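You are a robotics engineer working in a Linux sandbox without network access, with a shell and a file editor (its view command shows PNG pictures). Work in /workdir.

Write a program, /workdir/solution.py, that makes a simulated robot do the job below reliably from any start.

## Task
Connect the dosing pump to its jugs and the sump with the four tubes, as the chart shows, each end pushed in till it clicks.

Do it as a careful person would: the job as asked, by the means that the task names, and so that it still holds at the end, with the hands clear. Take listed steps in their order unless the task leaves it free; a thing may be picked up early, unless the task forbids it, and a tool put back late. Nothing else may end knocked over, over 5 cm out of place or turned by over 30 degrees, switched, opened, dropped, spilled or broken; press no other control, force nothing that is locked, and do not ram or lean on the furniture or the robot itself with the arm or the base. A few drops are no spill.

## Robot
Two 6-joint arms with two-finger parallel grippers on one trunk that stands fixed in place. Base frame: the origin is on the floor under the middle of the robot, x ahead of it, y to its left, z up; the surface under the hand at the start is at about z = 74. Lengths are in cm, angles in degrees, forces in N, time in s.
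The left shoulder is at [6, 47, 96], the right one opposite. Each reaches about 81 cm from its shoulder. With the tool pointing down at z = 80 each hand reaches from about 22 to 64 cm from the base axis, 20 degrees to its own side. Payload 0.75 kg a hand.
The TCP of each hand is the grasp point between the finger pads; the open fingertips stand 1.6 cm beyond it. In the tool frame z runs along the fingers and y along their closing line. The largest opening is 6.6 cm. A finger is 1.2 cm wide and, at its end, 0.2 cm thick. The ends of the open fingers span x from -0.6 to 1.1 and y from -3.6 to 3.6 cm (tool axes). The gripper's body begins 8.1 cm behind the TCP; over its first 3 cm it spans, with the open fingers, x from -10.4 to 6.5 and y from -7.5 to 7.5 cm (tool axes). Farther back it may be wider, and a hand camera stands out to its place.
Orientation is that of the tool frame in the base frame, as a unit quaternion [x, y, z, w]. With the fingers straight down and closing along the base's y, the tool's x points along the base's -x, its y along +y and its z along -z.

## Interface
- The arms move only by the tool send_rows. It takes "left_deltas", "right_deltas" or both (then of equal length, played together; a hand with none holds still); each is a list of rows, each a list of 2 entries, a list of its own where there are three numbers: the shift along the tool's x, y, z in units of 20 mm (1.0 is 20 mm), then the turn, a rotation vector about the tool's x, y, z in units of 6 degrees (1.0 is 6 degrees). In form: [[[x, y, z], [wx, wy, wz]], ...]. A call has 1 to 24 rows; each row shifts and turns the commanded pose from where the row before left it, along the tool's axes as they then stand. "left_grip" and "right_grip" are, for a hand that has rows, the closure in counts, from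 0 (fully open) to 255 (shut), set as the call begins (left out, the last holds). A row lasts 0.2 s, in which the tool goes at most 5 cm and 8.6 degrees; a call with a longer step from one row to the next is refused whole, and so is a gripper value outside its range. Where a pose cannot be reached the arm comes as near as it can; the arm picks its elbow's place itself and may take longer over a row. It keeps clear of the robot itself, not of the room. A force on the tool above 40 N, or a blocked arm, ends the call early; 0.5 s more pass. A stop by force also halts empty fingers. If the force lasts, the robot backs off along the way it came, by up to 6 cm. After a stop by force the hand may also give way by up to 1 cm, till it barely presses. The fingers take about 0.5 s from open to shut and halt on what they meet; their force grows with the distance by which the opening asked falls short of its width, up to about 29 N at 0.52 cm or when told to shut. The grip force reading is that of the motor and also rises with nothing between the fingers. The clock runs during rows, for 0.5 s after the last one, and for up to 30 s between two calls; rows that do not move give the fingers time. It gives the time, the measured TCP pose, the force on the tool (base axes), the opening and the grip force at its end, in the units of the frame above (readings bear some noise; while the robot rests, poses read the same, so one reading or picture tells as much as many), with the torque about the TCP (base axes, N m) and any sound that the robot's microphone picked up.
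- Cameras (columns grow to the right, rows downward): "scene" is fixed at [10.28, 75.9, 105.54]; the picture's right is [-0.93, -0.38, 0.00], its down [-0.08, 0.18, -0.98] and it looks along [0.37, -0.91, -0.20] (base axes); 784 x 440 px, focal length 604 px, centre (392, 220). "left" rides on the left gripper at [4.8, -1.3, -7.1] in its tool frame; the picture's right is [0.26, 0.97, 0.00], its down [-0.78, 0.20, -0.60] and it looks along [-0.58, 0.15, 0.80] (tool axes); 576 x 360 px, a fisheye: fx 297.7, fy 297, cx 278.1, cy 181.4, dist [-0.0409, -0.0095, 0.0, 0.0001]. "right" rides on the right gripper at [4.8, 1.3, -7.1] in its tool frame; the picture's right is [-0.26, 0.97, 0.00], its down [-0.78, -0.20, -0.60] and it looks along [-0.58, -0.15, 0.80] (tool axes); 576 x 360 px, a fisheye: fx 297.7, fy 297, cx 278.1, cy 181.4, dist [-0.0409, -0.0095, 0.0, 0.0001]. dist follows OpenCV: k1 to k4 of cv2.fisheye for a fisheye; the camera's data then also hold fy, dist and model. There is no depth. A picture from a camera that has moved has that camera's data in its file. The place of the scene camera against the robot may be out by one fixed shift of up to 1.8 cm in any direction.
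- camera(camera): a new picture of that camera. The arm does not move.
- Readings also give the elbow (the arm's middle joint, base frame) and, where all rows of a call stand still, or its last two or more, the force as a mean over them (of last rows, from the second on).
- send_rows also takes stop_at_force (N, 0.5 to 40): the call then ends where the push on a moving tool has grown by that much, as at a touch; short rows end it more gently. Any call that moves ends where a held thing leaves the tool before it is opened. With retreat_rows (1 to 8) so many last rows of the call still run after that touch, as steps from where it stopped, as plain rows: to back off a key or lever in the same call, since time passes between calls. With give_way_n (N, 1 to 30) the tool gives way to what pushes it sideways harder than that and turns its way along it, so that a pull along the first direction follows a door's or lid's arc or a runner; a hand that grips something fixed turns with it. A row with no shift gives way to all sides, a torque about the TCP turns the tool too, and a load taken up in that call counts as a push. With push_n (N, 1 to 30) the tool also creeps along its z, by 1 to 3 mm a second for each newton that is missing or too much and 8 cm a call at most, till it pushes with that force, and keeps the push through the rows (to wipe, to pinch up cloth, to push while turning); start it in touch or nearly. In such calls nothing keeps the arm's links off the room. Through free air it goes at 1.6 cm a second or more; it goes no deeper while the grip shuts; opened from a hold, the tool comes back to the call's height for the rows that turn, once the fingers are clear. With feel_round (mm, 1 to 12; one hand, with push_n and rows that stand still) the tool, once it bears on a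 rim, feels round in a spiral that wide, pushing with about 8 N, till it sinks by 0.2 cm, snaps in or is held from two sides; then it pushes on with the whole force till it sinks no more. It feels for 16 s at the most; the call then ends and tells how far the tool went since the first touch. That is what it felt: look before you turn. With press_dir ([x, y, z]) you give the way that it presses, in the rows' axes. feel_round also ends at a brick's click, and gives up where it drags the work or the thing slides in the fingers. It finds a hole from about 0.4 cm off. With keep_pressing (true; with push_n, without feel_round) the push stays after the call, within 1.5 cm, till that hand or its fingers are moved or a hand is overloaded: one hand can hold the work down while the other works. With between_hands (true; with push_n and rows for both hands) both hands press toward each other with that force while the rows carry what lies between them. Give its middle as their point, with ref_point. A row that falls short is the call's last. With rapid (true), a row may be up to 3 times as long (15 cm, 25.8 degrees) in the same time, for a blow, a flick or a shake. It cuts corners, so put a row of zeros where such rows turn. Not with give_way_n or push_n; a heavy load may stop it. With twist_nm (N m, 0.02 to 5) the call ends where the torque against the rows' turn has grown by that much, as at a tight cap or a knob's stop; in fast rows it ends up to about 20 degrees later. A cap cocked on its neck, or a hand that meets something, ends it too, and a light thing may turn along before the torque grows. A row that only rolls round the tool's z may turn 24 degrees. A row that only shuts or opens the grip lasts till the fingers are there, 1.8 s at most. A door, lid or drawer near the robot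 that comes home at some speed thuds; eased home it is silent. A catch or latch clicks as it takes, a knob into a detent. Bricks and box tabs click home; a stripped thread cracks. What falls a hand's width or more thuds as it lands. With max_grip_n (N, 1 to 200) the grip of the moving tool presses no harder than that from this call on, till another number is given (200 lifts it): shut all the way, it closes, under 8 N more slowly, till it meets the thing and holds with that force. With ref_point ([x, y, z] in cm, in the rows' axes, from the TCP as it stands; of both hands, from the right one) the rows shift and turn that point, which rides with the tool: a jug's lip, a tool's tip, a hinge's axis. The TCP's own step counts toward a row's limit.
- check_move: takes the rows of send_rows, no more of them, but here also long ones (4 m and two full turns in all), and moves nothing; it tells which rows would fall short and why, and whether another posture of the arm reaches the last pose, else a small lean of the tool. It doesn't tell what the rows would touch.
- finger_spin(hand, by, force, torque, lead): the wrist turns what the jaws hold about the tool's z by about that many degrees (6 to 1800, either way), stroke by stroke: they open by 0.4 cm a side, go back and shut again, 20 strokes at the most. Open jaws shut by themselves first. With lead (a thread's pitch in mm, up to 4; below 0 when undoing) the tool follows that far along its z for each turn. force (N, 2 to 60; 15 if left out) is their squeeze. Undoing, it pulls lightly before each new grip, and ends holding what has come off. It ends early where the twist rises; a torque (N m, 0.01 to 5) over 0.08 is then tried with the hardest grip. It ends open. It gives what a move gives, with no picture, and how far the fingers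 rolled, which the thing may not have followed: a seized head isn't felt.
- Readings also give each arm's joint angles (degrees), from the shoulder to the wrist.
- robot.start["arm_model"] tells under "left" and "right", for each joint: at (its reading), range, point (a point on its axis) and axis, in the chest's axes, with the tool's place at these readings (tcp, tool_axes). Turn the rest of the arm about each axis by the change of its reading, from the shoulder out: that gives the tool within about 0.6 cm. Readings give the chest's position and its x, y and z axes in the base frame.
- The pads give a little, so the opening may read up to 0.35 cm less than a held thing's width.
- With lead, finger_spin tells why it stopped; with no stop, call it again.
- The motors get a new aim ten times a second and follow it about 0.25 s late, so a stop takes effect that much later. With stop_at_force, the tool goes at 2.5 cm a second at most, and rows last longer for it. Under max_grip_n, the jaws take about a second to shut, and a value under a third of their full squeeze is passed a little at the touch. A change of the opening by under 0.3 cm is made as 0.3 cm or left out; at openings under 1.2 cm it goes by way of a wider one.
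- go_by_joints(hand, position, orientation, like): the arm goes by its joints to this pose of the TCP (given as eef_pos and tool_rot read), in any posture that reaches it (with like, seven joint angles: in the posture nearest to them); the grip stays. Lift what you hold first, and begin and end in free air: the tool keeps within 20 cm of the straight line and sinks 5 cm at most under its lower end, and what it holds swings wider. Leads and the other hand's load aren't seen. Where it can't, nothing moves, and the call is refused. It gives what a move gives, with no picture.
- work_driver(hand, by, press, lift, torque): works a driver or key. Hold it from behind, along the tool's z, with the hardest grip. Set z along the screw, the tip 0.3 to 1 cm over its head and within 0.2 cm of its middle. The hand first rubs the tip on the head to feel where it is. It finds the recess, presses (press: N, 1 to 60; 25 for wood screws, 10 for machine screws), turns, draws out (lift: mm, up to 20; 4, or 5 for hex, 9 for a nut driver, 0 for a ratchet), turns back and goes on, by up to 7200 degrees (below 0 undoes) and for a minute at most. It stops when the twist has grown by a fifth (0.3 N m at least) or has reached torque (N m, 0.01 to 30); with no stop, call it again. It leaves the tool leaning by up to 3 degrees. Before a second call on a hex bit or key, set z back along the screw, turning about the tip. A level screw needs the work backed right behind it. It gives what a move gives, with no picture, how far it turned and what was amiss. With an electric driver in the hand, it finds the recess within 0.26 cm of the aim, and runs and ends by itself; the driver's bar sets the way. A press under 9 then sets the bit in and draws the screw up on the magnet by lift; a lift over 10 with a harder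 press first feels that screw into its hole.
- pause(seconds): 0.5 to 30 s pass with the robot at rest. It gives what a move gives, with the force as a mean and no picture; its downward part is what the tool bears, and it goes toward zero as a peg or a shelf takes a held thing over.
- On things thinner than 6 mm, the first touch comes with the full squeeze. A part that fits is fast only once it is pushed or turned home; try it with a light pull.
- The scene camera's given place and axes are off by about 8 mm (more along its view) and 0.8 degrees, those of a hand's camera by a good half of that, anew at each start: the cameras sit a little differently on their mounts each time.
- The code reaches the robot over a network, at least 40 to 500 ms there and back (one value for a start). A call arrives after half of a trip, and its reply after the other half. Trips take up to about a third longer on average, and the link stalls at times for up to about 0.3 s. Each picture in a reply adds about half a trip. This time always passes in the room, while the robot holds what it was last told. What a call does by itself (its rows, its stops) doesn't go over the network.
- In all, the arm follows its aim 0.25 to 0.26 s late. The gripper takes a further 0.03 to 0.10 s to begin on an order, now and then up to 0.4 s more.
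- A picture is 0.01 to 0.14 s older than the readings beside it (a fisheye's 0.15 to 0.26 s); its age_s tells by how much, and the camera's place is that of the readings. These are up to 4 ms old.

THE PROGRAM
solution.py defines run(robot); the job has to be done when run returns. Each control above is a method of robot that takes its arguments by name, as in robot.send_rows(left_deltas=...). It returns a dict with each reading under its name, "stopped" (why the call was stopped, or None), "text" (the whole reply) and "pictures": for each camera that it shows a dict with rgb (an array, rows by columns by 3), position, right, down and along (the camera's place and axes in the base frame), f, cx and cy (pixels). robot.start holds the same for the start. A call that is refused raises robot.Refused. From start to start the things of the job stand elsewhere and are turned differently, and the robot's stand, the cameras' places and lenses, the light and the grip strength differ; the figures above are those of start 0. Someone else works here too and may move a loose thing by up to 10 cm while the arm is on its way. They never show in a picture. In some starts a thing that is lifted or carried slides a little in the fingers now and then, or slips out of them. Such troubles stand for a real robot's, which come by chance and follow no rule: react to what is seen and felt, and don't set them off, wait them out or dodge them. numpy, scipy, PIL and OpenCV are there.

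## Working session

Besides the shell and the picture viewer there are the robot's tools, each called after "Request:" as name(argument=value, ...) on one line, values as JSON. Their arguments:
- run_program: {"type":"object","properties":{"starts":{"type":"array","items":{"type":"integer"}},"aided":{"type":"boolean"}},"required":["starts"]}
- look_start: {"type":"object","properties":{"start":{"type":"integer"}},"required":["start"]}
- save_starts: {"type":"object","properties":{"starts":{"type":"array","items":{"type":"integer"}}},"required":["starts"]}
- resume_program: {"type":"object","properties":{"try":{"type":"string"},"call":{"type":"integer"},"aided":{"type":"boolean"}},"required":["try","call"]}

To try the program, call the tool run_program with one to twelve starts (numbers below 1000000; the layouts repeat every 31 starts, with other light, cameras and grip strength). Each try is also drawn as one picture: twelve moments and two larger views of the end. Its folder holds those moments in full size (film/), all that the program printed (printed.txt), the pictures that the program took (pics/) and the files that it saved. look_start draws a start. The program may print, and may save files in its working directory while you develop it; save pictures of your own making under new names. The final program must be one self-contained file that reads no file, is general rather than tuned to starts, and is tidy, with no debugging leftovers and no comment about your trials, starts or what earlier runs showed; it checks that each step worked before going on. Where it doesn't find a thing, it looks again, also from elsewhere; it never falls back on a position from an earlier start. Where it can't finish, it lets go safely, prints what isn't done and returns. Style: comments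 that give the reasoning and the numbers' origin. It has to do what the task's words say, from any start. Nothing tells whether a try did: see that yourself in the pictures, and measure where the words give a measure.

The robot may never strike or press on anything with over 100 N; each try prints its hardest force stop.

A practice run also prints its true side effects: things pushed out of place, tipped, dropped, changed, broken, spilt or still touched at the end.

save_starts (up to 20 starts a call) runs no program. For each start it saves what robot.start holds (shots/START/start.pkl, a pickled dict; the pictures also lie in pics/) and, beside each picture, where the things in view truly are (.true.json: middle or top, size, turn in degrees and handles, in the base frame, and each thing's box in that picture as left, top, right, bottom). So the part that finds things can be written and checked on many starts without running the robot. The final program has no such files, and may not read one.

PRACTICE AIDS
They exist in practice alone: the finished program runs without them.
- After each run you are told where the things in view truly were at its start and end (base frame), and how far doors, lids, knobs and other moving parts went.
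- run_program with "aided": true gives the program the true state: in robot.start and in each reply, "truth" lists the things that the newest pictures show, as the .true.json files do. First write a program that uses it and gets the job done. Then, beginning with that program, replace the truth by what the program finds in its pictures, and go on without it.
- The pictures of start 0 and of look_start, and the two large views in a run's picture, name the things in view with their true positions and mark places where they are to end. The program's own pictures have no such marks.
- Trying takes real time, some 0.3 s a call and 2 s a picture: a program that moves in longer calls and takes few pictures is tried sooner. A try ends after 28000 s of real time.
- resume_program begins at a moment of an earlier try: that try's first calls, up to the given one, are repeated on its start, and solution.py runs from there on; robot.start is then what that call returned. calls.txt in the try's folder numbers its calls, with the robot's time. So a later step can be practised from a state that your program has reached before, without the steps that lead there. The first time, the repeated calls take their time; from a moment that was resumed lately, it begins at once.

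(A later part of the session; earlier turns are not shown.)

```bash
cd /workdir; cat src/p1_arm.py src/p4_room.py
```

```text
import copy

import cv2
import numpy as np
from scipy.spatial.transform import Rotation

# ---------------------------------------------------------------------------------------
# Geometry and kinematics (cm and radians)
# ---------------------------------------------------------------------------------------

UP = np.array([0.0, 0.0, 1.0])
ORIGIN = np.zeros(3)
TABLE = 74.0
SIDE = {"left": 1, "right": -1}
SHOULDER = {"left": np.array([6.0, 47.0, 96.0]), "right": np.array([6.0, -47.0, 96.0])}

# Link sizes and joint ranges as robot.start["arm_model"] gives them. The third of the
# seven joint readings is a locked joint and is left out.
UPPER_ARM = np.array([5.955, 0.0, 30.0])
FOREARM = 30.0
HAND = 19.975
JOINT_MIN = np.radians([-175, -104, 2, -175, -105, -175])
JOINT_MAX = np.radians([175, 70, 178, 175, 126, 175])
FINGERS_DOWN = np.diag([-1.0, 1.0, -1.0])


def unit(v):
    return v / np.linalg.norm(v, axis=-1, keepdims=True)


def ramp(x, low, high):
    """0 below low, 1 above high, linear between."""
    return np.clip((x - low) / (high - low), 0, 1)


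def wrap(angle):
    return (angle + np.pi) % (2 * np.pi) - np.pi


def rot_x(a):
    c, s = np.cos(a), np.sin(a)
    return np.array([[1, 0, 0], [0, c, -s], [0, s, c]])


def rot_y(a):
    c, s = np.cos(a), np.sin(a)
    return np.array([[c, 0, s], [0, 1, 0], [-s, 0, c]])


def rot_z(a):
    c, s = np.cos(a), np.sin(a)
    return np.array([[c, -s, 0], [s, c, 0], [0, 0, 1]])


def turn(vector):
    """The rotation matrix of a rotation vector."""
    return cv2.Rodrigues(np.asarray(vector, float))[0]


def turn_vector(matrix):
    return Rotation.from_matrix(matrix).as_rotvec()


def heading(degrees):
    """The level direction that many degrees to the left of straight ahead."""
    return rot_z(np.radians(degrees))[:, 0]


def bearing(v):
    return np.degrees(np.arctan2(v[1], v[0]))


def forward(hand, q):
    """TCP position and tool axes at the joint angles q."""
    upper = rot_z(q[0]) @ rot_y(q[1])
    fore = upper @ rot_y(q[2])
    tool = fore @ rot_z(q[3]) @ rot_y(q[4]) @ rot_z(q[5])
    return SHOULDER[hand] + upper @ UPPER_ARM + fore[:, 2] * FOREARM + tool[:, 2] * HAND, tool


def inverse(hand, position, axes):
    """Joint angles for a pose, or None. The elbow is up and the wrist always bent the same
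    way, so that no move has to pass through the straight, singular wrist."""
    wrist = position - HAND * axes[:, 2] - SHOULDER[hand]
    upper = np.linalg.norm(UPPER_ARM)
    crank = np.arctan2(UPPER_ARM[0], UPPER_ARM[2])
    cosine = (wrist @ wrist - upper ** 2 - FOREARM ** 2) / (2 * upper * FOREARM)
    if abs(cosine) > 1:
        return None
    bend = np.arccos(cosine)
    waist = np.arctan2(wrist[1], wrist[0])
    shoulder = (np.arctan2(np.hypot(wrist[0], wrist[1]), wrist[2]) - crank
                - np.arctan2(FOREARM * np.sin(bend), upper + FOREARM * cosine))
    elbow = bend + crank
    m = (rot_z(waist) @ rot_y(shoulder + elbow)).T @ axes
    return np.array([waist, shoulder, elbow, np.arctan2(m[1, 2], m[0, 2]),
                     np.arccos(np.clip(m[2, 2], -1, 1)), np.arctan2(m[2, 1], -m[2, 0])])


def jacobian(hand, q, point=ORIGIN):
    """How a point of the tool shifts (cm) and the tool turns for each radian of each joint."""
    upper = rot_z(q[0]) @ rot_y(q[1])
    fore = upper @ rot_y(q[2])
    position, tool = forward(hand, q)
    elbow = SHOULDER[hand] + upper @ UPPER_ARM
    wrist = position - HAND * tool[:, 2]
    axes = np.array([UP, upper[:, 1], upper[:, 1], fore[:, 2], (fore @ rot_z(q[3]))[:, 1], tool[:, 2]])
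    pivots = np.array([SHOULDER[hand], SHOULDER[hand], elbow, wrist, wrist, wrist])
    return np.vstack([np.cross(axes, position + tool @ point - pivots).T, axes.T])


def joint_margin(q):
    """Degrees left to the nearest joint stop, the stretched elbow or the straight wrist."""
    if q is None:
        return -180.0
    room = [*(q - JOINT_MIN), *(JOINT_MAX - q), q[2] - np.radians(22), q[4] - np.radians(8)]
    return np.degrees(min(room))


# ---------------------------------------------------------------------------------------
# One arm
# ---------------------------------------------------------------------------------------

# Friction lets each joint rest anywhere in a band round its aim. These are the bands' widths,
# where they lie under the arm's own weight, and the joints' stiffness (N m per radian), as
# the joint and force readings show them.
BAND = np.radians([0.55, 1.15, 0.9, 0.35, 0.25, 0.8])
BAND_MIDDLE = np.radians([0.0, -0.5, -0.3, 0.0, -0.3, 0.0])
STIFFNESS = np.array([90.0, 215.0, 180.0, 50.0, 100.0, 10.0])


class Trouble(Exception):
    """A step did not work; the message says which."""


class Arm:
    """Moves one arm in true coordinates, allowing for its calibration and its friction."""

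    def __init__(self, robot, hand):
        self.robot, self.hand, self.side = robot, hand, SIDE[hand]
        # Joint offsets (6), the camera's shift (3) and turn (3) on its mount, the stand's shift (3).
        self.errors = np.zeros(15)
        self.band_middle = BAND_MIDDLE.copy()
        self.heard = ""
        self.read(robot.start)
        self.take_measured_as_command()

    def read(self, reply):
        """Joint readings come in steps of 0.1 degrees, the TCP in steps of 0.1 mm: fuse them."""
        hand = self.hand
        self.read_position = np.array(reply[hand + "_eef_pos"])
        self.read_axes = Rotation.from_quat(reply[hand + "_tool_rot"]).as_matrix()
        q = np.radians(reply[hand + "_joint angles"])[[0, 1, 3, 4, 5, 6]]
        q *= [-self.side, 1, 1, -self.side, 1, -self.side]
        position, axes = forward(hand, q)
        miss = np.r_[self.read_position - position, turn_vector(self.read_axes @ axes.T)]
        weight = np.repeat([1 / 0.005, 1 / 0.0007], 3)
        system = np.vstack([jacobian(hand, q) * weight[:, None], np.eye(6) / 0.0005])
        self.q = q + np.linalg.lstsq(system, np.r_[miss * weight, np.zeros(6)], rcond=None)[0]
        self.opening = reply[hand + "_grip_width"]
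        self.force = np.array(reply[hand + "_wrist_force"])

    def take_measured_as_command(self):
        self.command = self.q.copy()
        self.command_position, self.command_axes = self.read_position, self.read_axes

    def pose(self, point=ORIGIN, q=None):
        """Where a point of the tool truly is, and the tool's true axes."""
        position, axes = forward(self.hand, (self.q if q is None else q) + self.errors[:6])
        return position + self.errors[12:] + axes @ point, axes

    def joints_for(self, position, axes, point=ORIGIN):
        """The joint readings at which that point of the tool truly has this pose, or None."""
        q = inverse(self.hand, position - axes @ point - self.errors[12:], axes)
        return None if q is None else q - self.errors[:6]

    def send(self, poses, grip=None, free=True, **options):
        """Plays commanded poses as rows. In free air, the joints that moved show one edge of
        their friction band, which keeps the estimate of the band up to date."""
        before = self.q
        self.heard = ""
        if grip is not None:
            options[self.hand + "_grip"] = int(np.clip(255 * (1 - grip / 6.6), 0, 255))
        for first in range(0, len(poses), 24):
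            rows = []
            for position, axes in poses[first:first + 24]:
                # The robot takes shifts in steps of 0.1 mm, so the rest is carried over.
                shift = np.round(self.command_axes.T @ (position - self.command_position), 2)
                spin = np.degrees(turn_vector(self.command_axes.T @ axes))
                rows.append([(shift / 2).tolist(), (spin / 6).tolist()])
                self.command_position = self.command_position + self.command_axes @ shift
                self.command_axes = axes
            reply = self.robot.send_rows(**{self.hand + "_deltas": rows}, **options)
            self.read(reply)
            self.heard += " ".join(line for line in reply["text"].splitlines() if "heard" in line)
            if reply["stopped"] or "out of reach" in reply["text"]:
                self.take_measured_as_command()
                raise Trouble(f"the {self.hand} arm stopped: {reply['stopped'] or 'out of reach'}")
        self.command = inverse(self.hand, self.command_position, self.command_axes)
        if free:
            lead, moved = self.command - self.q, self.q - before
            trust = np.select([abs(moved) > 0.02, abs(moved) > 0.002], [1.0, 0.6])
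            middle = self.band_middle + trust * (lead - np.sign(moved) * BAND / 2 - self.band_middle)
            self.band_middle = np.clip(middle, lead - BAND / 2 - 0.001, lead + BAND / 2 + 0.001)

    def follow(self, commands, step=3.6, rest=1, **options):
        """Goes through a list of joint aims in rows of at most step cm and 7.5 degrees."""
        poses, last = [], self.command
        for command in commands:
            count = 1
            while True:
                part = [forward(self.hand, last + (command - last) * t) for t in np.linspace(0, 1, count + 1)]
                if all(np.linalg.norm(b[0] - a[0]) <= step and np.trace(a[1].T @ b[1]) > 1 + 2 * np.cos(0.13)
                       for a, b in zip(part, part[1:])) and abs(command - last).max() < 0.2 * count:
                    break
                count += 1
            poses += part[1:]
            last = command
        self.send(poses + poses[-1:] * rest, **options)

    def aim_for(self, q, sense):
        """The aim at which the joints, going in this sense, come to rest at q."""
        return q + self.band_middle + np.clip(sense / 0.003, -1, 1) * BAND / 2

    def route(self, start, goal, point, lift=0.0):
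        """Joint angles from start to goal that keep a point of the tool on a straight line (or
        on an arch, lift high), while the wrist turns the way its joints allow."""
        (a, _), (b, _) = self.pose(point, start), self.pose(point, goal)
        count = int(max(np.linalg.norm(b - a) / 3.0, abs(goal - start).max() / 0.12)) + 1
        path = []
        for t in np.linspace(0, 1, count + 1)[1:]:
            q = start + (goal - start) * t
            target = a + (b - a) * t + UP * lift * np.sin(np.pi * t)
            for _ in range(4):
                # Damped steps of the three large joints stay smooth near the end of the reach.
                j = jacobian(self.hand, q, point)[:3, :3]
                q[:3] += np.linalg.solve(j.T @ j + 9 * np.eye(3), j.T @ (target - self.pose(point, q)[0]))
            q[2] = max(q[2], min(start[2], goal[2], np.radians(22)))
            path.append(q)
        return path

    def travel(self, path, **options):
        previous = path[-2] if len(path) > 1 else self.q
        aims = [q + self.band_middle for q in path[:-1]] + [self.aim_for(path[-1], path[-1] - previous)]
        self.follow(aims, **options)

    def move(self, position, axes, point=ORIGIN, lift=0.0, **options):
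        goal = self.joints_for(position, axes, point)
        if joint_margin(goal) < 0:
            raise Trouble(f"the {self.hand} arm cannot reach {np.round(position)}")
        self.travel(self.route(self.q, goal, point, lift), **options)

    def nudge(self, target, point, step=0.6, rest=1, **options):
        """A fine move of a point of the tool. Any change of the commanded orientation stirs the
        wrist by some tenths of a degree, so only the position is commanded, and chosen such
        that the joints, with their friction bands, end with the point on the target."""
        wrist_jacobian = jacobian(self.hand, self.q, np.array([0, 0, -HAND]))[:3, :3]
        wanted, expected, best = self.q.copy(), self.q, None
        for damping in (1, 1, 1, 0.5, 0.5, 0.5, 0.5, 0.5):
            wanted[:3] += damping * np.linalg.solve(wrist_jacobian, target - self.pose(point, expected)[0])
            sense = (wanted - self.q) / 0.0006
            aim = wanted + self.band_middle + np.where(abs(sense) > 1, np.sign(sense), 0.6 * sense) * BAND / 2
            position, axes = forward(self.hand, aim)
            position = position + (self.command_axes - axes)[:, 2] * HAND
            aim = inverse(self.hand, position, self.command_axes) - self.band_middle
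            expected = np.clip(self.q, aim - BAND / 2, aim + BAND / 2)
            miss = np.linalg.norm((target - self.pose(point, expected)[0]) * [1, 1, 0.5])
            if best is None or miss < best[0]:
                best = miss, position
        way = best[1] - self.command_position
        count = int(np.linalg.norm(way) / step) + 1
        poses = [(self.command_position + way * (i + 1) / count, self.command_axes) for i in range(count)]
        self.send(poses + poses[-1:] * rest, **options)

    def press(self, position, axes, point, force):
        """Holds a pose and pushes with a force (N, mostly down). The arm is far softer one way than
        another, so each joint is wound up by its own share of the load; a plain move
        downward would push sideways nearly as hard as down."""
        q = self.joints_for(position, axes, point)
        sense = self.joints_for(position - UP, axes, point) - q
        torque = jacobian(self.hand, q, point)[:3].T @ force / 100
        self.follow([self.aim_for(q, sense) + torque / STIFFNESS], step=0.4, rest=3, free=False)

    def relax(self, **options):
        """Takes the load off by aiming at where the joints are."""
        self.follow([self.q + self.band_middle], step=0.8, free=False, **options)

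    def set_grip(self, opening):
        self.send([(self.command_position, self.command_axes)] * 4, grip=opening, free=False)

    def load(self, point):
        """The force (N) that the joints exert at a point of the tool beyond their friction."""
        lead = self.command - self.q - self.band_middle
        torque = (lead - np.clip(lead, -BAND / 2, BAND / 2)) * STIFFNESS
        return np.linalg.lstsq(jacobian(self.hand, self.q, point)[:3].T / 100, torque, rcond=None)[0]


def grasp_axes(along, across, lean):
    """Tool axes for holding a plug whose pin points `along`: the fingers point `across` it,
    leaning by `lean` degrees toward the pin, which lies on the camera's side."""
    c, s = np.cos(np.radians(lean)), np.sin(np.radians(lean))
    x, z = along * c - across * s, along * s + across * c
    return np.column_stack([x, np.cross(z, x), z])


from p3_map import *  # PART
from dbg import note  # DEBUG

# ---------------------------------------------------------------------------------------
# The things on the table, and how near the hand comes to them
# ---------------------------------------------------------------------------------------


class Port:
    def __init__(self, thing, label, colour, offset):
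        self.thing, self.colour, self.offset = thing, colour, np.array([*offset, 0.0])
        self.name = f"{thing.name} {label}".strip()
        self.taken = False

    @property
    def centre(self):
        return self.thing.position + rot_z(self.thing.yaw) @ self.offset


class Thing:
    """A jug, the pump or the sump. Its frame is level with its ports, x pointing to its back;
    boxes are (x from, x to, y from, y to, top) in that frame."""

    def __init__(self, name, kind, top, boxes, ports):
        self.name, self.kind, self.top, self.boxes = name, kind, top, boxes
        self.ports = [Port(self, *port) for port in ports]
        self.position, self.yaw = None, 0.0

    def locate(self, marks):
        """Lays the pattern of the free ports over the rings found. True if it is there."""
        free = [port for port in self.ports if not port.taken]
        rings = [m for m in marks if m.kind == self.kind and len(m.sightings) > 1]
        pairs = [(port.offset, m.centre, len(m.sightings)) for port in free for m in rings if m.colour == port.colour]
        best = 0, None
        for offset, centre, _ in pairs:
            yaws = [np.radians(bearing(c - centre) - bearing(o - offset)) for o, c, _ in pairs if o is not offset]
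            for yaw in [self.yaw] + [wrap(y) for y in yaws if abs(wrap(y)) < 1]:
                fits = [p for p in pairs if np.linalg.norm(rot_z(yaw) @ (p[0] - offset) + centre - p[1]) < 0.5]
                score = len(fits) + sum(p[2] for p in fits) / 1000
                if len(fits) >= min(len(free), 3) and score > best[0]:
                    best = score, fits
        if best[1] is None:
            return False
        offsets, centres = (np.array([fit[i] for fit in best[1]]) for i in (0, 1))
        if len(offsets) > 1:
            a, b = offsets - offsets.mean(0), centres - centres.mean(0)
            self.yaw = np.arctan2(np.cross(a, b)[:, 2].sum(), (a * b).sum())
        self.position = centres.mean(0) - rot_z(self.yaw) @ offsets.mean(0)
        if self.kind == "jug":
            self.turn_to_lid([view for m in rings if m.colour == free[0].colour for view, _ in m.sightings])
        return True

    def turn_to_lid(self, views):
        """One ring does not show how a jug is turned, but the sides of its coloured lid do."""
        port, yaws = self.ports[0], np.radians(np.arange(-40, 41, 2))
        centre = port.centre
        inside, outside = (np.array([[x, y * sign, 0] for x in np.arange(-5, 5.1, 0.5) for sign in (1, -1)])
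                           - port.offset for y in (3.9, 4.6))
        contrast = [sum(sign * sample(view.coloured[port.colour], view.project(centre + side @ rot_z(yaw).T)).sum()
                        for view in views for sign, side in ((1, inside), (-1, outside))) for yaw in yaws]
        self.yaw = yaws[np.argmax(np.convolve(contrast, np.ones(3), "same"))]
        self.position = centre - rot_z(self.yaw) @ port.offset


def box_distance(points, box):
    outside = np.column_stack([np.maximum(box[0] - points[:, 0], points[:, 0] - box[1]),
                               np.maximum(box[2] - points[:, 1], points[:, 1] - box[3]), points[:, 2] - box[4]])
    return np.linalg.norm(np.maximum(outside, 0), axis=1) + np.minimum(outside.max(1), 0)


def rod_distance(points, start, end):
    share = np.clip((points - start) @ (end - start) / np.sum((end - start) ** 2), 0, 1)
    return np.linalg.norm(points - start - share[:, None] * (end - start), axis=1)


def hand_outline(side, opening):
    """Points over the hand's surface in the tool frame: the tapered fingers, their rail, the
    fisheye camera, the second camera opposite it, and the round body up to the wrist."""
    points = []
    for z in (1.65, 1.1, 0.5, 0, -0.8, -1.7, -2.7, -3.8, -5, -6.3):
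        low, high, thick = (np.interp(z, (-5, 0, 1.65), sizes)
                            for sizes in ((-3.1, -0.9, -0.1), (2.7, 1.1, 0.6), (2.7, 0.8, 0.2)))
        points += [(x, sign * (opening / 2 + y), z) for x in np.linspace(low, high, 3)
                   for y in (0, thick) for sign in (1, -1)]
    points += [(x, y, z) for x in (-3.5, 2.3) for y in np.linspace(-7.5, 7.5, 9) for z in (-7.5, -10.5)]
    points += [(5.2 + x, y - 1.5 * side, z - 8.3) for x in (-1.3, 1.3) for y in (-1.3, 1.3) for z in (-1.3, 1.3)]
    points += [(x, y, z) for x, z in ((-11.4, -11.4), (-10.4, -9.2), (-8, -10), (-6, -11), (-8, -13.7))
               for y in (-2.1, 0, 2.1)]
    points += [(4 * np.cos(a), 4 * np.sin(a), z) for a in np.arange(8) * np.pi / 4 for z in (-13, -17, -21, -24)]
    return np.array(points)


class Room:
    def __init__(self):
        jug = [(-5.5, 5.5, -4.25, 4.25, 0.0), (0.5, 4.8, -2.0, 2.0, 1.3)]
        self.calcium = Thing("calcium jug", "jug", JUG_TOP, jug, [("", "red", (-3.0, 0))])
        self.buffer = Thing("buffer jug", "jug", JUG_TOP, jug, [("", "blue", (-3.0, 0))])
        self.pump = Thing("pump", "pump", PUMP_TOP, [(-5.2, 5.2, -9.5, 9.5, 0.1)],
                          [("A in", "red", (-3.6, 6.9)), ("A out", "red", (-3.6, 2.7)),
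                           ("B in", "blue", (-3.6, -2.7)), ("B out", "blue", (-3.6, -6.9))])
        self.sump = Thing("sump", "sump", SUMP_TOP, [(-6.1, 6.1, -10, 10, 0.05)],
                          [("A", "red", (-4.5, 5.2)), ("B", "blue", (-4.5, -1.2))])
        self.things = [self.calcium, self.buffer, self.pump, self.sump]
        # The robot's own front; the chart is added once the pump, which it stands behind, is found.
        self.walls = [(-30, 12, -40, 40, 125)]
        self.plugs = []

    def distance(self, points, skip=None, table=True, loose=True):
        """How far the nearest of these points is from everything but the plug to skip."""
        found = [box_distance(points, wall) for wall in self.walls]
        if table:
            found.append(points[:, 2] - TABLE)
        for thing in self.things:
            if thing.position is not None:
                local = (points - thing.position) @ rot_z(thing.yaw)
                found += [box_distance(local, box) for box in thing.boxes]
                # A seated plug stands 3.3 cm high, and its tube goes on upward for a while.
                found += [rod_distance(points, port.centre, port.centre + 6 * UP) - BODY_RADIUS
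                          for port in thing.ports if port.taken and port is not skip]
        return min(np.min(found), self.plug_distance(points, skip) if loose else np.inf)

    def plug_distance(self, points, skip=None):
        return min((rod_distance(points, plug.at(-0.3), plug.at(1.3)).min() - BODY_RADIUS
                    for plug in self.plugs if plug is not skip), default=np.inf)

    def clearance(self, arm, q, outline, **options):
        position, axes = arm.pose(ORIGIN, q)
        return self.distance(position + outline @ axes.T, **options)


# The fingers hold a plug by the middle of its body, near their tips, so that they stay off the
# table when taking it and off the port when it is home.
GRIP_POINT = np.array([0.02, 0.0, 1.0])
GRIP_ALONG = 0.45
HELD_WIDTH, SEATED_DEPTH = 1.38, 0.9


def pick_axes(plug, lean, roll):
    downward = unit(-UP + plug.axis * plug.axis[2])
    return grasp_axes(plug.axis, turn(plug.axis * np.radians(roll)) @ downward, lean)


def ideal_hold(colour, lean):
    """The plug in the tool frame, if it is taken exactly as meant."""
    axis = np.array([np.cos(np.radians(lean)), 0, np.sin(np.radians(lean))])
    return Plug(colour, GRIP_POINT - GRIP_ALONG * axis, axis)


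def upright_axes(held, azimuth):
    """Tool axes at which the held plug points straight down and the fingers to that azimuth."""
    across, level = unit(UP - held.axis * held.axis[2]), heading(azimuth)
    return (np.column_stack([-UP, level, np.cross(-UP, level)])
            @ np.array([held.axis, across, np.cross(held.axis, across)]))


def shortfall(value, good, least):
    """A cost: 0 from a good value up, 1 at the least that will do, endless below."""
    return np.inf if value < least else max(0, (good - value) / (good - least)) ** 2


class Hold:
    """How a plug lies in the fingers, in the tool frame, kept up to date from the pictures."""

    def __init__(self, arm, expected, view):
        self.arm, self.plug, self.views, self.edges = arm, expected, [], None
        self.update(view)

    @property
    def tip(self):
        return self.plug.at(PIN_TIP)

    def band_edges(self, view):
        """Where the band's edges are, in pixels from the model's. They show even in deep
        shadow, and any slide or swing of the plug moves them."""
        found = []
        for image, points, tangents, outward in plug_edges(view, self.plug)[:2]:
            offset, steepness = find_edges(image, view.project(points), view.normals(points, tangents, outward)[0], 5)
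            found.append(np.where(steepness > 1.5, offset, 99)[1:-1])
        return np.array(found)

    def update(self, view):
        """The first fit, against the plain table, is the best: it stays while the plug does."""
        if abs(self.arm.opening - HELD_WIDTH) > 0.3:
            raise Trouble("the plug is not in the fingers")
        view = view.in_tool_frame()
        if self.edges is not None:
            change = abs(np.median(self.band_edges(view) - self.edges, axis=1)).max()
            note("hold change", change)  # DEBUG
            if change > 1.0:
                self.views = []
            elif not self.views:
                return
        first = self.edges is None
        self.views.append(view)
        # It may slide along the pads and swing between them, but hardly toward either.
        fits = [fit_plug(self.views, self.plug, np.array([0, 1.0, 0]), (0.5, 0.4, 0.08, 10, 2), reaches)
                for reaches in ((5, 3, 2, 1.5, 1.5), (16, 12, 8, 5, 3, 2, 1.5, 1.5))]
        self.plug = fits[1] if fits[1].score > fits[0].score + 0.05 else fits[0]
        note("held", self.plug.centre, self.plug.axis, [f.score for f in fits], plug=self.plug.moved(*self.arm.pose()))  # DEBUG
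        if self.plug.score < 0.4:
            raise Trouble("the plug lies askew in the fingers")
        self.edges = self.band_edges(view)
        if first:
            self.views = []


def pick_options(room, arm, plug, leans):
    """Ways to take a plug as (cost, lean, roll, opening), best first."""
    options = []
    for lean in leans:
        for roll in (0, 10, -10, 20, -20, 35, -35):
            axes, place = pick_axes(plug, lean, roll), plug.at(GRIP_ALONG)
            q, above = (arm.joints_for(place + UP * h, axes, GRIP_POINT) for h in (0, 8))
            reach = shortfall(min(joint_margin(q), joint_margin(above)), 15, 2)
            if reach == np.inf or abs(q - above).max() > 1:
                continue
            for opening in (3.2, 2.3):
                outline = hand_outline(arm.side, opening)
                points = place + (outline - GRIP_POINT) @ axes.T
                # Fingertips that would meet the table can take the plug a little higher instead.
                low = shortfall(points[:, 2].min() - TABLE, 0.15, -0.15)
                rest = shortfall(points[outline[:, 2] < -4, 2].min() - TABLE, 1.5, 0.6)
                # Another loose plug may be brushed aside by a fingertip, if there is no better way.
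                swept = np.vstack([points + UP * h for h in (0, 1, 4)])
                cost = (reach + low + rest + 2 * shortfall(room.distance(swept, table=False, loose=False), 1.2, 0.2)
                        + 6 * shortfall(room.plug_distance(swept, plug), 0.6, -0.4) + (roll / 30) ** 2
                        + 0.4 * (3.2 - opening))
                if cost < np.inf:
                    options.append((cost, lean, roll, opening))
    return sorted(options)


def insert_options(room, arm, held, port, toward):
    """Ways to put a held plug into a port as (cost, azimuth), best first. The tube leads off
    toward a point, and should not have to pass back over the hand."""
    options, tip = [], held.at(PIN_TIP)
    outline = hand_outline(arm.side, 2.6)
    fingers = outline[:, 2] > -3
    for azimuth in range(-130, 131, 10):
        axes = upright_axes(held, azimuth)
        place = port.centre - UP * SEATED_DEPTH
        q, above = (arm.joints_for(place + UP * h, axes, tip) for h in (0, 7))
        reach = shortfall(min(joint_margin(q), joint_margin(above)), 20, 3)
        if reach == np.inf or abs(q - above).max() > 1:
            continue
        points = place + (outline - tip) @ axes.T
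        cost = (reach + shortfall(room.distance(points[fingers], skip=port), 0.5, 0.0)
                + 2 * shortfall(room.distance(points[~fingers], skip=port), 2.0, 0.4))
        if toward is not None:
            cost += 2 * max(0, 0.3 - heading(azimuth) @ unit((toward - port.centre) * [1, 1, 0])) ** 2
        if cost < np.inf:
            options.append((cost, azimuth))
    return sorted(options)
```

```bash
cd /workdir; cat src/p5_job.py
```

```text
from p4_room import *  # PART
from dbg import note  # DEBUG

# ---------------------------------------------------------------------------------------
# The job
# ---------------------------------------------------------------------------------------

# Where the left hand looks first; the right hand does the mirror image. Each is a target, the
# distance from it, and the hand's azimuth, tilt and roll: varied, so that every joint's error shows.
SURVEY = [((36, 12, 74), 36, 0, 0, 0), ((35, -8, 74), 33, -90, 20, -90), ((50, 2, 82), 30, -50, 20, -50),
          ((51, 22, 84), 27, 0, 0, 0), ((47, 32, 84), 27, -30, 10, 60), ((51, 20, 84), 23, -100, 35, 180),
          ((50, -6, 82), 27, -90, 48, 180), ((36, -6, 74), 29, -100, 38, 180), ((31, 14, 74), 30, -110, 30, 180),
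          ((46, 30, 84), 25, -90, 25, 0), ((50, -2, 82), 28, -40, 30, 0)]
OPEN = 6.6
USUAL_LEAN = 40
# How the 39 cm tube hangs from an upright plug: its other plug is 9.5 cm ahead of the fingers,
# and later comes to lie some 20 cm from the port, propped on its pin.
HANG_BEHIND, HANG_HEIGHT, REST_DISTANCE, REST_DIP = 6.0, 107.0, 20.5, np.radians(30)


class Job:
    def __init__(self, robot):
        self.robot, self.room = robot, Room()
        self.left, self.right = self.arms = [Arm(robot, hand) for hand in SIDE]
        self.cameras = {arm: Camera(arm) for arm in self.arms}
        self.parked = set()

    # ---- moving and looking ----

    def go(self, arm, goal, point=ORIGIN, **options):
        """A move through free air, on the lowest arch that keeps clear of everything."""
        outline = hand_outline(arm.side, max(arm.opening, options.get("grip", 0)))
        ends = min(2.5, *(self.room.clearance(arm, q, outline) for q in (arm.q, goal)))
        best = -np.inf, None
        for lift in (0, 4, 8, 13, 20):
            path = arm.route(arm.q, goal, point, lift)
            room_left = min(self.room.clearance(arm, q, outline) for q in path) - lift / 1000
            if room_left > best[0] and min(map(joint_margin, path[:-1]), default=0) > -8:
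                best = room_left, path
            if best[0] > ends - 0.3:
                break
        if best[0] < min(ends - 0.3, 0.5):
            raise Trouble(f"no clear way for the {arm.hand} arm")
        arm.travel(best[1], **options)

    def use(self, arm):
        """Only one arm is ever over the table; the other waits by its shoulder."""
        for other in self.arms:
            if other is not arm:
                self.park(other)
        self.parked.discard(arm)

    def park(self, arm):
        if arm not in self.parked:
            self.go(arm, arm.joints_for(np.array([22.0, 42 * arm.side, 106]), FINGERS_DOWN), grip=OPEN)
            self.parked.add(arm)

    def look(self, arm):
        return self.cameras[arm].look()

    def viewpoint(self, arm, target, distance, azimuth, tilt, roll):
        """Joint angles that put the target just beyond the fingertips in the picture."""
        axes = rot_z(np.radians(azimuth)) @ rot_y(-np.radians(tilt)) @ FINGERS_DOWN @ rot_z(np.radians(roll))
        sight = axes @ unit(np.array([-0.42, 0.11 * arm.side, 0.9]))
        return arm.joints_for(target - sight * distance, axes, self.cameras[arm].mount()[0]), sight

    def look_at(self, arm, target, distance, earlier=()):
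        """A steep, unobstructed view of a target, from a direction unlike the earlier views'."""
        self.use(arm)
        outline, options = hand_outline(arm.side, OPEN), []
        for azimuth in range(-150, 151, 30):
            for tilt in (0, 20, 40):
                for roll in (0, 90, 180, -90) if tilt else (0,):
                    q, sight = self.viewpoint(arm, target, distance, azimuth, tilt, roll)
                    if joint_margin(q) > 5 and sight[2] < -0.75:
                        apart = min((np.degrees(np.arccos(min(1, sight @ unit(target - view.centre))))
                                     for view in earlier), default=90)
                        options.append((0.3 * abs(q - arm.q).max() + 3 * (1 + sight[2]) + 3 * shortfall(apart, 35, 0),
                                        q, sight))
        for _, q, sight in sorted(options, key=lambda option: option[0]):
            line = target - sight * np.arange(7, distance, 1.0)[:, None]
            if self.room.clearance(arm, q, outline) > 4 and self.room.distance(line) > 1.5:
                self.go(arm, q, grip=OPEN)
                return self.look(arm)
        raise Trouble(f"the {arm.hand} hand has no view of {np.round(target)}")

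    def nearer_arm(self, point):
        return self.left if point[1] > 0 else self.right

    # ---- finding things ----

    def survey(self):
        """Calibrates both arms and finds the jugs, the pump, the sump and the plugs."""
        calibration = Calibration(self.arms)
        for arm in self.arms:
            self.use(arm)
            for target, distance, azimuth, tilt, roll in SURVEY:
                s = arm.side
                q, _ = self.viewpoint(arm, np.array(target) * [1, s, 1], distance, azimuth * s, tilt, roll * s)
                self.go(arm, q, grip=OPEN)
                calibration.add(self.look(arm))
        miss = calibration.finish()
        note("survey", miss, [(m.kind, len(m.sightings)) for m in calibration.marks])
        if miss > 1.5:
            raise Trouble("the pictures do not agree with each other")
        self.room.plugs = [Plug(m.colour, m.centre, m.axis) for m in calibration.marks
                           if m.kind == "plug" and len(m.sightings) > 1]
        missing = [thing for thing in self.room.things if not thing.locate(calibration.marks)]
        # The things stand in a row from left to right, which says where to look for one.
        for thing, y in zip(self.room.things, (26, 13, -5, -27)):
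            if thing in missing:
                self.find_thing(thing, np.array([50.0, y, thing.top]))
        x, y, _ = self.room.pump.position
        self.room.walls.append((x + 13, x + 40, y - 25, y + 25, 101))

    def find_thing(self, thing, around):
        """Looks for a thing from several sides, at a place first and then round about it."""
        calibration, views = Calibration(self.arms, freedom=0.02), []
        for shift in ((0, 0), (0, 0), (0, 9), (0, -9), (7, 0), (-7, 0), (0, 9), (0, -9)):
            target = around + [*shift, 0]
            try:
                views.append(self.look_at(self.nearer_arm(around), target, 28, views[-2:]))
            except Trouble:
                continue
            calibration.add(views[-1])
            calibration.finish()
            if thing.locate(calibration.marks):
                return
        raise Trouble(f"the {thing.name} is not to be found")

    def see_plugs(self, views, colour, around, radius):
        """Plugs in any attitude that the last view and an earlier one both show."""
        found = []
        for view in views:
            if colour not in view.plugs:
                view.plugs[colour] = find_plugs(view, colour, (0, 25, 50), near=(around, radius), least=0.3)[:6]
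        for other in views[:-1]:
            for a in views[-1].plugs[colour]:
                for b in other.plugs[colour]:
                    rays = np.column_stack([unit(a.centre - views[-1].centre), -unit(b.centre - other.centre)])
                    lengths = np.linalg.lstsq(rays, other.centre - views[-1].centre, rcond=None)[0]
                    ends = np.array([views[-1].centre, other.centre]) + (rays * lengths * [1, -1]).T
                    if np.linalg.norm(ends[0] - ends[1]) > 0.6 or not 0.2 < ends[0][2] - TABLE < 12:
                        continue
                    # The axis lies in one plane through each camera.
                    planes = unit(np.cross(rays.T, [a.axis, b.axis]))
                    axis = unit(np.linalg.solve(planes.T @ planes + 0.03 * np.eye(3), a.axis + b.axis))
                    plug = fit_plug([views[-1], other], Plug(colour, ends.mean(0), axis), UP, (0.5, 0.5, 0.5, 20, 20),
                                    (3, 2, 1.5, 1.5))
                    if plug.score > 0.55:
                        found.append(plug)
        plugs = []
        for plug in sorted(found, key=lambda p: -p.score):
            if all(np.linalg.norm(plug.centre - p.centre) > 1.2 for p in plugs):
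                plugs.append(plug)
        return plugs

    def find_new(self, arm, colour, expected):
        """Plugs near a place that were not lying there before, the nearest first."""
        views = []
        for shift in ((0, 0), (0, 0), (0, 0), (0, 8), (0, -8), (7, 0), (-5, 0), (0, 14), (0, -14)):
            try:
                views.append(self.look_at(arm, expected + [*shift, 0], 27, views[-2:]))
            except Trouble:
                continue
            plugs = [p for p in self.see_plugs(views, colour, expected, 30)
                     if all(np.linalg.norm(p.centre - old.centre) > 1.2 or p.axis @ old.axis < 0.9
                            for old in self.room.plugs)]
            note("new?", [(p.centre, p.axis, p.score) for p in plugs])  # DEBUG
            if plugs:
                return sorted(plugs, key=lambda p: np.linalg.norm(p.centre - expected))
        raise Trouble(f"the {colour} plug is not to be found")

    # ---- taking a plug and laying it down ----

    def pick(self, arm, plug, lean, roll, opening):
        """Takes a plug and lifts it a little. Returns how it lies in the fingers."""
        self.use(arm)
        known, views = plug, []
        self.room.plugs = [p for p in self.room.plugs if p is not known]
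        spread = (1, 1, 0.1, 15, 4) if abs(plug.axis[2]) < 0.15 else (1, 1, 0.5, 15, 15)
        for height in (11, 5):
            goal = arm.joints_for(plug.at(GRIP_ALONG) + UP * height, pick_axes(plug, lean, roll), GRIP_POINT)
            if joint_margin(goal) < 0:
                continue
            self.go(arm, goal, GRIP_POINT, grip=OPEN if height > 6 else opening, rest=2)
            views.append(self.look(arm))
            if len(views) == 1:
                dip = np.arcsin(-plug.axis[2])
                seen = find_plugs(views[0], plug.colour, [np.degrees(dip)], plug.centre[2] - rest_height(dip),
                                  (plug.centre, 2.5), 0.25)
                if not seen:
                    raise Trouble("the plug is no longer where it was")
                plug = min(seen, key=lambda p: np.linalg.norm(p.centre - known.centre))
            plug = fit_plug(views, plug, UP, spread)
            note("pick view", plug.centre - known.centre, plug.axis, plug.score, plug=plug)  # DEBUG
            if plug.score < 0.45 or plug.axis @ known.axis < 0.9:
                raise Trouble("the plug does not look as it did")
        axes, place = pick_axes(plug, lean, roll), plug.at(GRIP_ALONG)
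        lowest = (place + (hand_outline(arm.side, opening) - GRIP_POINT) @ axes.T)[:, 2].min()
        place = place + UP * max(0, TABLE + 0.12 - lowest)
        arm.move(place + UP * 2.5, axes, GRIP_POINT)
        for height in (1.3, 0.5, 0, 0):
            arm.nudge(place + UP * height, GRIP_POINT, free=height > 0)
        position, now = arm.pose()
        held = plug.moved(-now.T @ position, now.T)
        arm.set_grip(0)
        # The pads close on the plug's sides, which centres it and squares it between them.
        held = Plug(plug.colour, held.centre * [1, 0, 1], unit(held.axis * [1, 0, 1]))
        note("closed", arm.opening, held.centre, held.axis)  # DEBUG
        arm.move(place + UP * 4, axes, GRIP_POINT)
        return Hold(arm, held, self.look(arm))

    def let_go(self, arm):
        """Opens just enough to clear the plug and draws the fingers back along their length."""
        arm.relax()
        arm.set_grip(2.6)
        position, axes = arm.pose()
        for way in (-axes[:, 2] * 3, -axes[:, 2] * 9):
            goal = arm.joints_for(position + way, axes)
            if joint_margin(goal) > 0:
                arm.travel(arm.route(arm.q, goal, ORIGIN), step=1.5)

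    def lay_down(self, arm, held, port, anchor):
        """Lays the held plug on the table, in the open, where the usual grasp can take it to a
        port. If its tube is in a port already, that is the anchor."""
        now = held.moved(*arm.pose())
        lean = np.degrees(np.arcsin(held.axis[2]))
        spots = []
        for x in range(28, 44, 3):
            for y in np.arange(-12, 13, 3) + np.clip(now.centre[1], -26, 26):
                for swing in range(0, 360, 30):
                    laid = Plug(held.colour, np.array([x, y, TABLE + BODY_RADIUS]), heading(bearing(now.axis) + swing))
                    cost = np.linalg.norm((laid.centre - now.centre)[:2]) / 15 - laid.axis @ now.axis
                    if anchor is not None:
                        span = (laid.centre - anchor) * [1, 1, 0]
                        cost += shortfall(-np.linalg.norm(span), -18, -25) - 2 * laid.axis @ unit(span)
                    spots.append((cost, laid))
        options = []
        for cost, laid in sorted(spots, key=lambda spot: spot[0])[:250]:
            cost += 2 * shortfall(self.room.distance(np.array([laid.at(-1), laid.at(2)]), table=False), 4, 1.5)
            if cost == np.inf or any(cost > option[0] for option in options):
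                continue
            puts = pick_options(self.room, arm, laid, [np.clip(lean, -15, 42)])
            if puts:
                ways = self.ways_to_connect(laid, port, anchor, [USUAL_LEAN])
                options.append((cost + puts[0][0] + (ways[0][0] if ways else 9), laid, puts[0][1:3]))
        if not options:
            raise Trouble("there is no room to lay the plug down")
        _, laid, grasp = min(options, key=lambda option: option[0])
        note("lay down", laid.centre, laid.axis, grasp)  # DEBUG
        axes = pick_axes(laid, *grasp)
        self.go(arm, arm.joints_for(laid.centre + UP * 3, axes, held.centre), held.centre, step=2)
        arm.move(laid.centre + UP * 0.5, axes, held.centre, step=1)
        self.let_go(arm)
        return laid.centre

    # ---- putting a plug into a port ----

    def rest_place(self, first, second):
        """Where a tube's free end should come to lie once the other is in the first port: in
        the open, where some arm can take it and bring it to the second port."""
        options = []
        for direction in map(heading, range(100, 261, 10)):
            centre = first.centre + direction * REST_DISTANCE
            centre[2] = TABLE + rest_height(REST_DIP)
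            mate = Plug(first.colour, centre, direction * np.cos(REST_DIP) - UP * np.sin(REST_DIP))
            ways = self.ways_to_connect(mate, second, first.centre, [USUAL_LEAN])
            crowding = (max(0, 11 - self.room.distance(centre[None] + UP, table=False, loose=False)) / 3) ** 2
            crowding += (max(0, 6 - self.room.plug_distance(centre[None])) / 4) ** 2 + (max(0, 31 - centre[0]) / 3) ** 2
            options.append((min(ways[0][0] if ways else 9, 9) + crowding
                            + (np.linalg.norm(centre - second.centre) / 24) ** 4, tuple(centre)))
        return np.array(min(options)[1])

    def ways_to_connect(self, plug, port, toward, leans):
        """Ways to take a plug to a port as (cost, arm, (lean, roll, opening)), best first."""
        ways = []
        for arm in self.arms:
            for lean in leans:
                picks = pick_options(self.room, arm, plug, [lean])
                puts = picks and insert_options(self.room, arm, ideal_hold(plug.colour, lean), port, toward)
                if puts:
                    ways.append((picks[0][0] + puts[0][0] + ((lean - USUAL_LEAN) / 12) ** 2, arm, picks[0][1:]))
        return sorted(ways, key=lambda way: way[0])

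    def lay_out_mate(self, arm, hold, rest):
        """Lifts the whole tube by the held plug and lowers it again so that its free end is set
        down at its place of rest, where it stays while the held one goes on."""
        position, axes = arm.pose(GRIP_POINT)
        over = rest + axes @ hold.plug.axis * HANG_BEHIND
        over[2] = HANG_HEIGHT
        while joint_margin(arm.joints_for(over, axes, GRIP_POINT)) < 3 and over[0] > 20:
            over[:2] += unit(SHOULDER[arm.hand] - over)[:2]
        goal = arm.joints_for(position + UP * 12, axes, GRIP_POINT)
        if joint_margin(goal) > 0:
            self.go(arm, goal, GRIP_POINT)
        arm.move(over, axes, GRIP_POINT, step=2, rest=6)
        note("hanging", over, rest, axes @ hold.plug.axis)  # DEBUG
        over[2] = 93
        arm.move(over, axes, GRIP_POINT, step=1.5)

    def see_port(self, view, port, centre, search):
        """The port's ring in a close view, which measures it from the same place as the pin."""
        on_jug = port.thing.kind == "jug"
        if search:
            seen = [view.on_plane(view.project(c), port.thing.top)
                    for *look, c in find_rings(view, centre[:2] - 4, centre[:2] + 4) if look == [port.colour, on_jug]]
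            centre = next((c for c in seen if np.linalg.norm(c - centre) < 1.5), centre)
        centre, share = fit_ring([view], port.colour, on_jug, centre, (0.3, 0.3, 0.15), (6, 4, 2, 2, 1.5))
        note("ring", centre - port.centre, share)  # DEBUG
        if share < 0.4:
            raise Trouble(f"the {port.name} is not where it was")
        return centre

    def insert(self, arm, hold, port, toward):
        """Brings the pin over the hole by sight and presses the plug home."""
        options = insert_options(self.room, arm, hold.plug, port, toward)
        if not options:
            raise Trouble(f"the plug cannot be put into the {port.name} as it is held")
        azimuth, centre = options[0][1], port.centre
        ahead = heading(azimuth)
        note("insert", port.name, arm.hand, azimuth)  # DEBUG
        # The camera sees the ring only from behind or from very near, just beyond the pin.
        self.go(arm, arm.joints_for(centre + UP * 7 - ahead * 3, upright_axes(hold.plug, azimuth), hold.tip), hold.tip,
                step=2.5)
        for back, height in ((3, 3.5), (0, 1.8)):
            arm.move(centre + UP * height - ahead * back, upright_axes(hold.plug, azimuth), hold.tip, step=1.5, rest=2)
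            view = self.look(arm)
            hold.update(view)
            centre = self.see_port(view, port, centre, back > 0)
        # The pictures tell least along the line of sight, so further attempts vary that.
        for offset, limit in ((0, 20), (-0.15, 23), (0.15, 23), (0, 27), (-0.25, 27), (0.25, 27)):
            if (arm.pose()[1] @ hold.plug.axis)[2] > -np.cos(np.radians(3)):
                arm.move(centre + UP * 1.8, upright_axes(hold.plug, azimuth), hold.tip, step=1)
            for height in (1.2, 0.8):
                arm.nudge(centre + UP * height, hold.tip, rest=2)
            view = self.look(arm)
            hold.update(view)
            centre = self.see_port(view, port, centre, False)
            for height in (0.5, 0.25, 0.1, -0.1):
                arm.nudge(centre + ahead * offset + UP * height, hold.tip, free=height > 0.2)
            note("at", offset, arm.pose(hold.tip)[0] - centre, arm.pose()[1] @ hold.plug.axis)  # DEBUG
            if self.press_home(arm, hold.tip, port, centre + ahead * offset, limit):
                return
            arm.relax()
            arm.nudge(centre + UP * 0.6, hold.tip, free=False)
        raise Trouble(f"the plug does not go into the {port.name}")

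    def press_home(self, arm, tip, port, centre, limit):
        """Presses ever harder till the click. False if the pin stands on the rim or jams."""
        axes, push = arm.pose()[1], -UP
        if port.thing.kind == "pump":
            # The pump's ports stand 1.5 cm out over its foot and 10 cm above it: a push that
            # leans backward by about that ratio does not tip it.
            push = push + 0.15 * rot_z(port.thing.yaw)[:, 0]
        for force in [4, 6] + list(range(8, limit + 1, 3)):
            arm.press(np.r_[centre[:2], arm.pose(tip)[0][2] - 0.15], axes, tip, push * force)
            miss = arm.pose(tip)[0] - centre
            note("press", force, miss, arm.force, arm.heard)  # DEBUG
            if "snap" in arm.heard:
                return True
            if force >= 8 and (miss[2] > -0.25 or miss[2] < -1.5 or np.linalg.norm(miss[:2]) > 0.3):
                break
        return False

    # ---- one tube ----

    def attach(self, port, find, anchor=None, second=None):
        """Gets one of the plugs that find() gives into a port, with fresh looks after a mishap."""
        around = None
        for attempt in range(6):
            arm = hold = None
            try:
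                plugs = find(around)
                toward = anchor
                if second:
                    everything, self.room.plugs = self.room.plugs, [p for p in self.room.plugs if p not in plugs]
                    toward, self.room.plugs = self.rest_place(port, second), everything
                ways = [(*way, plug) for plug in plugs for way in self.ways_to_connect(plug, port, toward, (40, 33, 47))]
                # A plug that lies too near something is taken with steeper fingers and laid in the open.
                detours = [(4 + option[0], arm, option[1:], plug) for plug in plugs for arm in self.arms
                           for option in pick_options(self.room, arm, plug, (40, 30, 20, 10, 0, -10))[:1]]
                if not ways + detours:
                    raise Trouble(f"no {port.colour} plug can be taken")
                way = min(ways + detours, key=lambda w: w[0])
                _, arm, grasp, plug = way
                direct = any(way is w for w in ways)
                note("way", port.name, way[0], arm.hand, grasp, direct, plug.centre, plug.axis)  # DEBUG
                around = plug.centre
                hold = self.pick(arm, plug, *grasp)
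                if not direct:
                    around = self.lay_down(arm, hold.plug, port, anchor)
                    continue
                if second:
                    self.room.plugs = [p for p in self.room.plugs if p not in plugs]
                    self.lay_out_mate(arm, hold, toward)
                    around = toward
                self.insert(arm, hold, port, toward)
                port.taken = True
                self.let_go(arm)
                return toward
            except Trouble as trouble:
                note("TROUBLE", trouble)  # DEBUG
                raise
        raise Trouble(f"no plug could be put into the {port.name}")

    def connect(self, first, second):
        side = SIDE["left"] if first.thing.kind == "jug" else SIDE["right"]
        pair = sorted((p for p in self.room.plugs if p.colour == first.colour), key=lambda p: p.axis[1] * side)[:2]

        def free_tube(around):
            if around is None:
                return pair
            self.room.plugs = [p for p in self.room.plugs if p not in pair]
            pair[:] = self.find_new(self.nearer_arm(around), first.colour, around)
            self.room.plugs += pair
            return pair

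        rest = self.attach(first, free_tube, second=second)

        def mate(around):
            around = rest if around is None else around
            return self.find_new(self.nearer_arm(around), first.colour, around)[:1]

        self.attach(second, mate, anchor=first.centre)


def run(robot):
    job = Job(robot)
    job.survey()
    room = job.room
    a_in, a_out, b_in, b_out = room.pump.ports
    for first, second in ((room.buffer.ports[0], b_in), (room.calcium.ports[0], a_in),
                          (room.sump.ports[0], a_out), (room.sump.ports[1], b_out)):
        job.connect(first, second)
    for arm in job.arms:
        job.park(arm)
```

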